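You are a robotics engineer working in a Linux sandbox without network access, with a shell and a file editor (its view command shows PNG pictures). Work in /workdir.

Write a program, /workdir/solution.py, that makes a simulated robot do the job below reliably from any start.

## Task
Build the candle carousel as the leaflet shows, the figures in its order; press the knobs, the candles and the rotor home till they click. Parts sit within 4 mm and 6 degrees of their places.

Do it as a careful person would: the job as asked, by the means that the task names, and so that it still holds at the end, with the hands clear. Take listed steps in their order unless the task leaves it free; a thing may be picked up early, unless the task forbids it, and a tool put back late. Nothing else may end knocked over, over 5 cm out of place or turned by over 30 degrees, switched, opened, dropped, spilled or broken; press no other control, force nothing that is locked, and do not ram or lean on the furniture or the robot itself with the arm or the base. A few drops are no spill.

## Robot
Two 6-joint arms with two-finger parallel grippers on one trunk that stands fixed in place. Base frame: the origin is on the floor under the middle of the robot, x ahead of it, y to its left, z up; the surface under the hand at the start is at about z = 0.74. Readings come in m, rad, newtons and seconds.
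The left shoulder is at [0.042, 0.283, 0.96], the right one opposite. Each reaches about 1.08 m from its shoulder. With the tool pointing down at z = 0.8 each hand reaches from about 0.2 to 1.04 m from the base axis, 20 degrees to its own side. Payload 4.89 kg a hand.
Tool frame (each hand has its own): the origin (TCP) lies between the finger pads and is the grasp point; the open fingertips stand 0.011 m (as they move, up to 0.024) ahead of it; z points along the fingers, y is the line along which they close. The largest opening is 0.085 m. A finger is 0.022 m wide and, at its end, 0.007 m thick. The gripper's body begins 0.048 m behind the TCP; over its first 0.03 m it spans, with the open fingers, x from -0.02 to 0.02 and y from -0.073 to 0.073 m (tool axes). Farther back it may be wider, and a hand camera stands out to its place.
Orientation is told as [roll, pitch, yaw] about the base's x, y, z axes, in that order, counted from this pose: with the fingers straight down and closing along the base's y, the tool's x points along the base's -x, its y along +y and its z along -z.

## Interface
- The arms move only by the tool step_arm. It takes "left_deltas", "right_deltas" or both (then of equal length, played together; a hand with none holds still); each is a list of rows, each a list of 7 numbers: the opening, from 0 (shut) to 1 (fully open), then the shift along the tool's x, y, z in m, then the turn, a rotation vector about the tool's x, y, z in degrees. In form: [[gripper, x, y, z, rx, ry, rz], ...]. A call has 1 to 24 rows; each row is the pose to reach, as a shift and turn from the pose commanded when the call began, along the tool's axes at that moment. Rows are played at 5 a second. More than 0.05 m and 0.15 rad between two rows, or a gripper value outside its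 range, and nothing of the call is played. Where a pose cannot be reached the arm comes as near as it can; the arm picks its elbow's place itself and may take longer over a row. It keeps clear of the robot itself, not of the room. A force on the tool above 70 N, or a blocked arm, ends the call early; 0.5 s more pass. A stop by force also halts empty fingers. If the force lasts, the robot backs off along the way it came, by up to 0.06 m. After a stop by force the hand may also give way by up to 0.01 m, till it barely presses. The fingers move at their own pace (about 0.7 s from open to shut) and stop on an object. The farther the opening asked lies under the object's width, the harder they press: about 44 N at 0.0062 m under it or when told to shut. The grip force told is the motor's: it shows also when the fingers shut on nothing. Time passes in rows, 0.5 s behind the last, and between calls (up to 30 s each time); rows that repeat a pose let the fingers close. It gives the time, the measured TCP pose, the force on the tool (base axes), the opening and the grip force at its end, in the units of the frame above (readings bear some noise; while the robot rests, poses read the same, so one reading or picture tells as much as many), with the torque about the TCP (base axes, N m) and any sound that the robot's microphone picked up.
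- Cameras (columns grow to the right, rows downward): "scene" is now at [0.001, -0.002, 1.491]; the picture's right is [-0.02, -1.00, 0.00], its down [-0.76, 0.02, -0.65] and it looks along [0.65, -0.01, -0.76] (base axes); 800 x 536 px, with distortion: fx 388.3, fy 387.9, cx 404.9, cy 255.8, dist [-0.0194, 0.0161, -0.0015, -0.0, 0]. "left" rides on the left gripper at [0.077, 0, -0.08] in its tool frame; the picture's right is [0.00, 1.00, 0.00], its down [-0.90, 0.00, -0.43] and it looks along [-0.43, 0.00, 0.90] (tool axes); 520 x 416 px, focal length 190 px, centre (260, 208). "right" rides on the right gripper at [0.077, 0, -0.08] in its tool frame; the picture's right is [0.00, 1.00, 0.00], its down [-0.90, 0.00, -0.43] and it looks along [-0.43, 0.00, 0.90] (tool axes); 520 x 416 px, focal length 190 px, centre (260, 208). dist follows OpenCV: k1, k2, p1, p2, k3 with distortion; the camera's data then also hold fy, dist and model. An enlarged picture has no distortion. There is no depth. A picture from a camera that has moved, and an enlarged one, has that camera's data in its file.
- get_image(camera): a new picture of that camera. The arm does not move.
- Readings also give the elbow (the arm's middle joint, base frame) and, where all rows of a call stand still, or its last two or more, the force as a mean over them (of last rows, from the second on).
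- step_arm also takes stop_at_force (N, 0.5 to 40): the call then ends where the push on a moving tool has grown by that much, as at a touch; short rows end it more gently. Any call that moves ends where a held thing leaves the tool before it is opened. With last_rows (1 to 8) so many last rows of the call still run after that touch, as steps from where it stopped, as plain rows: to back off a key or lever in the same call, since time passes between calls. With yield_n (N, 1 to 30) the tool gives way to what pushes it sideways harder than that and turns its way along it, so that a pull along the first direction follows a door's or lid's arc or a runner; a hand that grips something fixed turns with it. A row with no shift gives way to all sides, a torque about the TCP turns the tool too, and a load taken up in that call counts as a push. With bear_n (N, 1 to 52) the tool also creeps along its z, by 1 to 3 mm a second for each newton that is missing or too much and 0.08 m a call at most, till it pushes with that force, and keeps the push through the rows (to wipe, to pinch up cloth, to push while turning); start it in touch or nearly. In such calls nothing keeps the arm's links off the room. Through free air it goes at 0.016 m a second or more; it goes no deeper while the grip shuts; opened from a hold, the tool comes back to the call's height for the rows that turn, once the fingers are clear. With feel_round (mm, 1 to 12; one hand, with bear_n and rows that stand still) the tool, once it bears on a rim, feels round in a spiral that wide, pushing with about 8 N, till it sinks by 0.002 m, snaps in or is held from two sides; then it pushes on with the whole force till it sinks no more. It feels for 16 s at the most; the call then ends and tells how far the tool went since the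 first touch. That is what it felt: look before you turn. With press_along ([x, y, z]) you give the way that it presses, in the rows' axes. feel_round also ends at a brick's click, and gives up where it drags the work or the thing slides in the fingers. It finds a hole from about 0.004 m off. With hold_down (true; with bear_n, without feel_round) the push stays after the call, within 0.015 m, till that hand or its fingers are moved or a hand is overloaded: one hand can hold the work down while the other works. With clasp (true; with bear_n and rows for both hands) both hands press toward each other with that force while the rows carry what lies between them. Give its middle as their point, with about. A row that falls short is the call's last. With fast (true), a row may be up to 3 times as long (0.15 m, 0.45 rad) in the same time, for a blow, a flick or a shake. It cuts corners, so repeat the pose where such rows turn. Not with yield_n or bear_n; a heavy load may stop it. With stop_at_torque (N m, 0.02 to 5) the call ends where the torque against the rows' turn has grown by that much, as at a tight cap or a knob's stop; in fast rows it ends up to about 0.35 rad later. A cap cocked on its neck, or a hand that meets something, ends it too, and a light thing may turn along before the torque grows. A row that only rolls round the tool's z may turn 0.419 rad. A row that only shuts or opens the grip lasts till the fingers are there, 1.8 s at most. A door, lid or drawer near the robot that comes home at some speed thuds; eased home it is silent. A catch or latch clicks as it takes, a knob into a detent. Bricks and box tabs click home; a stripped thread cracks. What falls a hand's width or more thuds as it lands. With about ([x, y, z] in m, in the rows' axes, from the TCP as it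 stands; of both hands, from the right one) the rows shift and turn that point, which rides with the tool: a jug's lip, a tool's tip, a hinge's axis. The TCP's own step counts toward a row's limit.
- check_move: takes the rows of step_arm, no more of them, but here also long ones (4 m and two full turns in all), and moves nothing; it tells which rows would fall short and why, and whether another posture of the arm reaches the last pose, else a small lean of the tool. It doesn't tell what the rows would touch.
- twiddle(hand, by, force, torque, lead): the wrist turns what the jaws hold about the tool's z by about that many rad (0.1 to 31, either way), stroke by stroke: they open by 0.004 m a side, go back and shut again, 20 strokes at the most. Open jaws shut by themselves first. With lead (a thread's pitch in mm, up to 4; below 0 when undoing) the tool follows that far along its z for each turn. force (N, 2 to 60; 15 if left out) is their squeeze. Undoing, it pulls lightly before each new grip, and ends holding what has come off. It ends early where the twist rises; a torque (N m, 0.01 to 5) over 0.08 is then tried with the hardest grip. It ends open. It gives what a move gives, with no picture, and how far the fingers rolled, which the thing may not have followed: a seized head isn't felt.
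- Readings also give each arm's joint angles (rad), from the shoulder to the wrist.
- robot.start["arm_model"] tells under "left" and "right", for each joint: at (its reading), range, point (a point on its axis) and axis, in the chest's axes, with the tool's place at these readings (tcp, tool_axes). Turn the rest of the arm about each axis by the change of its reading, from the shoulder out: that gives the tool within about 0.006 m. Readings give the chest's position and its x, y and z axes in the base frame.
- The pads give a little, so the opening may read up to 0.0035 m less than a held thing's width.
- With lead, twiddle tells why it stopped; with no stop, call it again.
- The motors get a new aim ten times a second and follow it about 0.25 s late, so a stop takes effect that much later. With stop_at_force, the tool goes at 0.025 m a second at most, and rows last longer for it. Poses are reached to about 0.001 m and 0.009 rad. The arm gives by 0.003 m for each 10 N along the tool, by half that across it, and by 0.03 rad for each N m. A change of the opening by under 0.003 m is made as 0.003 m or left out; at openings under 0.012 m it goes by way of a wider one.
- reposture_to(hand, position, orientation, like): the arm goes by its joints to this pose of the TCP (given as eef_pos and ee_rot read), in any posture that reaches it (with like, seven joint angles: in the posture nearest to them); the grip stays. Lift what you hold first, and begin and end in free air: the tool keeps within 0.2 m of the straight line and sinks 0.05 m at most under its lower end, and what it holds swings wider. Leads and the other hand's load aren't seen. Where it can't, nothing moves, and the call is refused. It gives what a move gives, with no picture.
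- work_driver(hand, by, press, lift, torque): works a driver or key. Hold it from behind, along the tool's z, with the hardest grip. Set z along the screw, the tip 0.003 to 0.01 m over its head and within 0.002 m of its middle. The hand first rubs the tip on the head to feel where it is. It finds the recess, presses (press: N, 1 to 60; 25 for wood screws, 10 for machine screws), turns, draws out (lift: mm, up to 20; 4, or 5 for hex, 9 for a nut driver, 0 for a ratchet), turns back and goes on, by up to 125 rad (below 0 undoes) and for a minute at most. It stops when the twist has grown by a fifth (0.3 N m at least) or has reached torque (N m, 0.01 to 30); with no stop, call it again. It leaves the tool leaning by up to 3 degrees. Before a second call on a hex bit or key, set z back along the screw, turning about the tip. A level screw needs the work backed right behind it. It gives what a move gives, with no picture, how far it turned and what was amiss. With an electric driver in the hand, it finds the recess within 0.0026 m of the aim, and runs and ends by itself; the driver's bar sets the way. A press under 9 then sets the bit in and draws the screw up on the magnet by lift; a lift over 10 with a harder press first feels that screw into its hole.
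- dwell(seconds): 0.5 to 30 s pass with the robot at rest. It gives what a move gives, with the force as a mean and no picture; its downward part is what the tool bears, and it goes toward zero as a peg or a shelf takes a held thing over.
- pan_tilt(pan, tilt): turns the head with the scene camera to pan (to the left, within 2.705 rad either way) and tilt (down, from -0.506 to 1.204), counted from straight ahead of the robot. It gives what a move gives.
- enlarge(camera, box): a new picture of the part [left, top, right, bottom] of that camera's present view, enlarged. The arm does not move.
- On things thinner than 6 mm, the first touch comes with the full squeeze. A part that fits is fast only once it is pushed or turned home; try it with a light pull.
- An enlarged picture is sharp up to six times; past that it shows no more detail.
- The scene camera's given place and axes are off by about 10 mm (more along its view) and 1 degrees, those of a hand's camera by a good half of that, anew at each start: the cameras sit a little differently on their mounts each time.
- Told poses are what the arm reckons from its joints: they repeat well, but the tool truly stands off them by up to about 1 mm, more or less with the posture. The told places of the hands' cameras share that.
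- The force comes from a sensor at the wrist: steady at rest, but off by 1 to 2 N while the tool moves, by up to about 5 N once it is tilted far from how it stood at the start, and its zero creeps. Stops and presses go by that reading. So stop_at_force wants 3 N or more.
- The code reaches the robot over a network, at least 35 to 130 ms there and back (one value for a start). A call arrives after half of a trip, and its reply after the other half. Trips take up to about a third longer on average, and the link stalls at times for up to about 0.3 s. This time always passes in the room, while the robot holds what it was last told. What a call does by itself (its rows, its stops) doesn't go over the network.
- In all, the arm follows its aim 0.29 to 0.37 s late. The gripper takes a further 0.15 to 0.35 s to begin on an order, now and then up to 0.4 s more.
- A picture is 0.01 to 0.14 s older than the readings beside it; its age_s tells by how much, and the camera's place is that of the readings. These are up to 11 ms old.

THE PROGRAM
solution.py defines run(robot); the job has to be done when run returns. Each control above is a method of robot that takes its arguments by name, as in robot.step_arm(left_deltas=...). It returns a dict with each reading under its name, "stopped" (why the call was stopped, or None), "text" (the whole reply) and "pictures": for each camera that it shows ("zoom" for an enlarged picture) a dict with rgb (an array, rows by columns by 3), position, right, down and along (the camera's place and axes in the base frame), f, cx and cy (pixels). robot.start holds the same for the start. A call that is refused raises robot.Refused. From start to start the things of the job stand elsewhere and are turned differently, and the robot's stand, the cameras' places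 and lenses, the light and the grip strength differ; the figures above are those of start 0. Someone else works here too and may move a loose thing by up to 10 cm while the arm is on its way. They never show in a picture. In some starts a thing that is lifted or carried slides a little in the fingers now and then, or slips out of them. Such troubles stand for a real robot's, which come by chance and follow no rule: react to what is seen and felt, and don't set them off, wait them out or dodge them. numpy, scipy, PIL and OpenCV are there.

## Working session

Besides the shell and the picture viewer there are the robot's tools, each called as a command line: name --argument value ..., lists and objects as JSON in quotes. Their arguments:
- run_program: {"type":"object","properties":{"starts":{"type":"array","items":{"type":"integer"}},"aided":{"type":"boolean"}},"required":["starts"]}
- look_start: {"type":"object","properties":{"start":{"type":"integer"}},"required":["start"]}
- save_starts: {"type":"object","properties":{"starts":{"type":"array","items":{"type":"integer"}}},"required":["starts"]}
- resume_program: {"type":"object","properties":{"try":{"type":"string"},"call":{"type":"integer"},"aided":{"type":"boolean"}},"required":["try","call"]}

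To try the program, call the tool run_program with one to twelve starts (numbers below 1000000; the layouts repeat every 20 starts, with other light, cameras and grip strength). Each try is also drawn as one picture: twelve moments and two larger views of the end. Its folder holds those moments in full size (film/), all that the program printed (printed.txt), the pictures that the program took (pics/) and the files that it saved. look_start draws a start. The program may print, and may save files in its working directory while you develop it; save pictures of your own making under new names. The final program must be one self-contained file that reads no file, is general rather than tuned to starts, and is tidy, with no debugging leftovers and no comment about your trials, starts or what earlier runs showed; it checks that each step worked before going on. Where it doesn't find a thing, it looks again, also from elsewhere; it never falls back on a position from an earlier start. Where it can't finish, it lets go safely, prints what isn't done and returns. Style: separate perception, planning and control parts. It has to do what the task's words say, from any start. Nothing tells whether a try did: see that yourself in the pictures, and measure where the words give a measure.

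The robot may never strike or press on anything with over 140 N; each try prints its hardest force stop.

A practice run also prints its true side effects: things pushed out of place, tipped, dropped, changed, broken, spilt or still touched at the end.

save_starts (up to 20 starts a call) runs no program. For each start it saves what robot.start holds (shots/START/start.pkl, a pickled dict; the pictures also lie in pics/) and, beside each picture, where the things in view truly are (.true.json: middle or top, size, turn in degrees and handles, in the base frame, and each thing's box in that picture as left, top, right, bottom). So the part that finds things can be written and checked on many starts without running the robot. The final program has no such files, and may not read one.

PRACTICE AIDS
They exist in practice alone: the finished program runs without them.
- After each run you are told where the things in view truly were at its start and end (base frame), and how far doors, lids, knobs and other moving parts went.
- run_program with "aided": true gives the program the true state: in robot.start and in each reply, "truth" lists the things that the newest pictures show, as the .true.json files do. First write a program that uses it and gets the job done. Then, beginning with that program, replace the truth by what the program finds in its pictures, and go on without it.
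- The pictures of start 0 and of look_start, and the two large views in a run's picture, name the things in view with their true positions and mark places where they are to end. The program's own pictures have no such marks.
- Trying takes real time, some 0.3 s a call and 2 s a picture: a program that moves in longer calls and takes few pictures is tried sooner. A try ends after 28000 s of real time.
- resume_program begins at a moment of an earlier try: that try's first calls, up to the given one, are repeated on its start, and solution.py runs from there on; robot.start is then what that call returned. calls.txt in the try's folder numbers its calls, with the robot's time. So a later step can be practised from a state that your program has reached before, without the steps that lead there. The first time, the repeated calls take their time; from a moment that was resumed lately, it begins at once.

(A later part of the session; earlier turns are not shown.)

View /workdir/tmp/a.png

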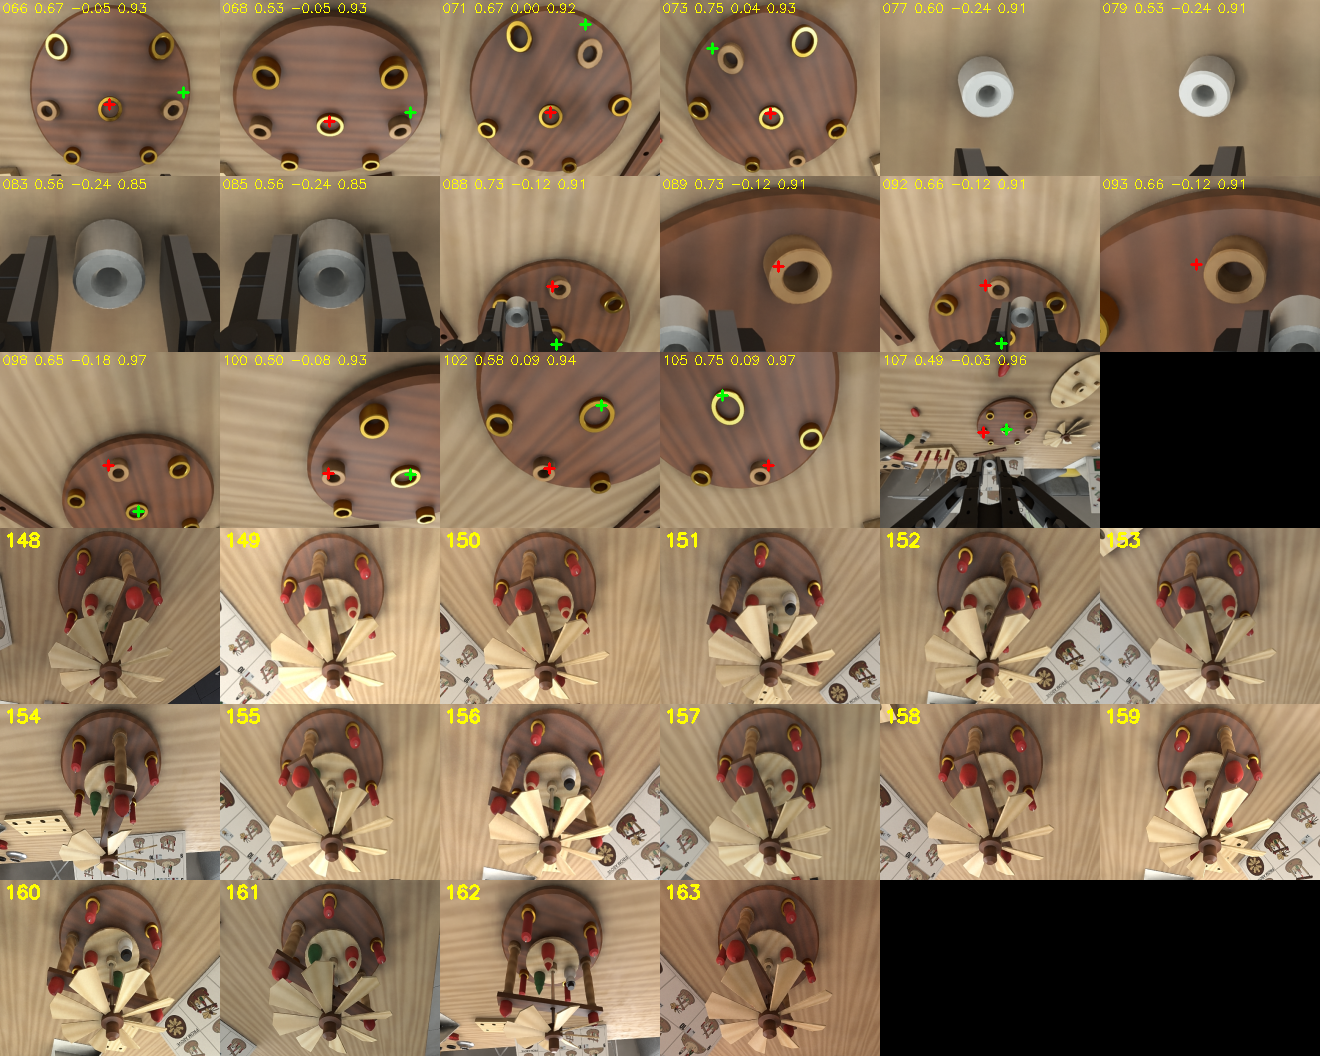

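```bash
cd /workdir && cmp solution.py runs/061_start163/solution.py && echo "tested file" && awk 'length>120' solution.py | wc -l && grep -n "print(" solution.py && grep -n -i "\bopen(\|pickle\|truth\|imread\|imwrite\|np\.load\|sleep\|TODO\|trial\|earlier run\|layout" solution.py; grep -n "^# [A-Z]" solution.py | cut -c1-130
```

```text
tested file
0
3148:                print(f"Trouble: {newest}.")
3160:                print(f"Trouble: {trouble}.")
3162:            print(f"Not done: {', '.join(step.kind.name for step in self.open_steps)}.")
3164:            print("Not done: centring the rotor.")
3166:            print("The carousel is built.")
20:# Geometry. Poses are 4 x 4 matrices; lengths are in metres and angles in radians.
109:# Shapes: solids that can tell their outline as a camera sees it.
284:# The kit: shapes and colours of its parts (mm, origin under the middle of the foot).
419:# The room that the spindle may lean into as long as no crossbar holds it, and that which the figures go round in.
423:# A leaflet stand: a plate, and a sheet that leans back along x from the plate's front edge.
454:# The leaflet's steps, in their order.
487:# Perception, part 1: views, and fitting a known shape to the edges in them.
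542:# Colours, told by their tone relative to the table top, which cancels the light and the camera's cast.
800:# Perception, part 2: searching the table for things.
806:# How far the base's pose may be off (m, rad). Close views cannot tell its turn from a roll of the camera.
1075:# Perception, part 3: searching for a part that has fallen, and may rest anyhow on anything.
1204:# Perception, part 4: keeping track of the build, the loose parts and what a hand holds.
1688:# Planning, part 1: the arm's postures.
1691:# Beyond these joint angles, or with its wrist nearer to the trunk, an arm may meet the robot itself.
1755:# Planning, part 2: free room and routes.
1914:# Planning, part 3: how to hold a part so that it can be both taken and put in.
2304:# Planning, part 4: the way down onto a seat.
2384:# Control, part 1: one arm.
2545:# Control, part 2: getting about and looking.
2554:# Ways to look at a spot: the hand's yaw and tilt (degrees), and where the spot is from the camera (m, tool axes).
2696:# Control, part 3: taking parts and putting them in.
2704:# How far outside its peg a figure is aimed, try by try: a peg that is pushed down swings outward, into the hole.
3068:# The job: the leaflet step by step, with a fresh look at everything whenever a step fails.
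3073:# How far off the base's axis the rotor may stand without being set right, try by try.
```

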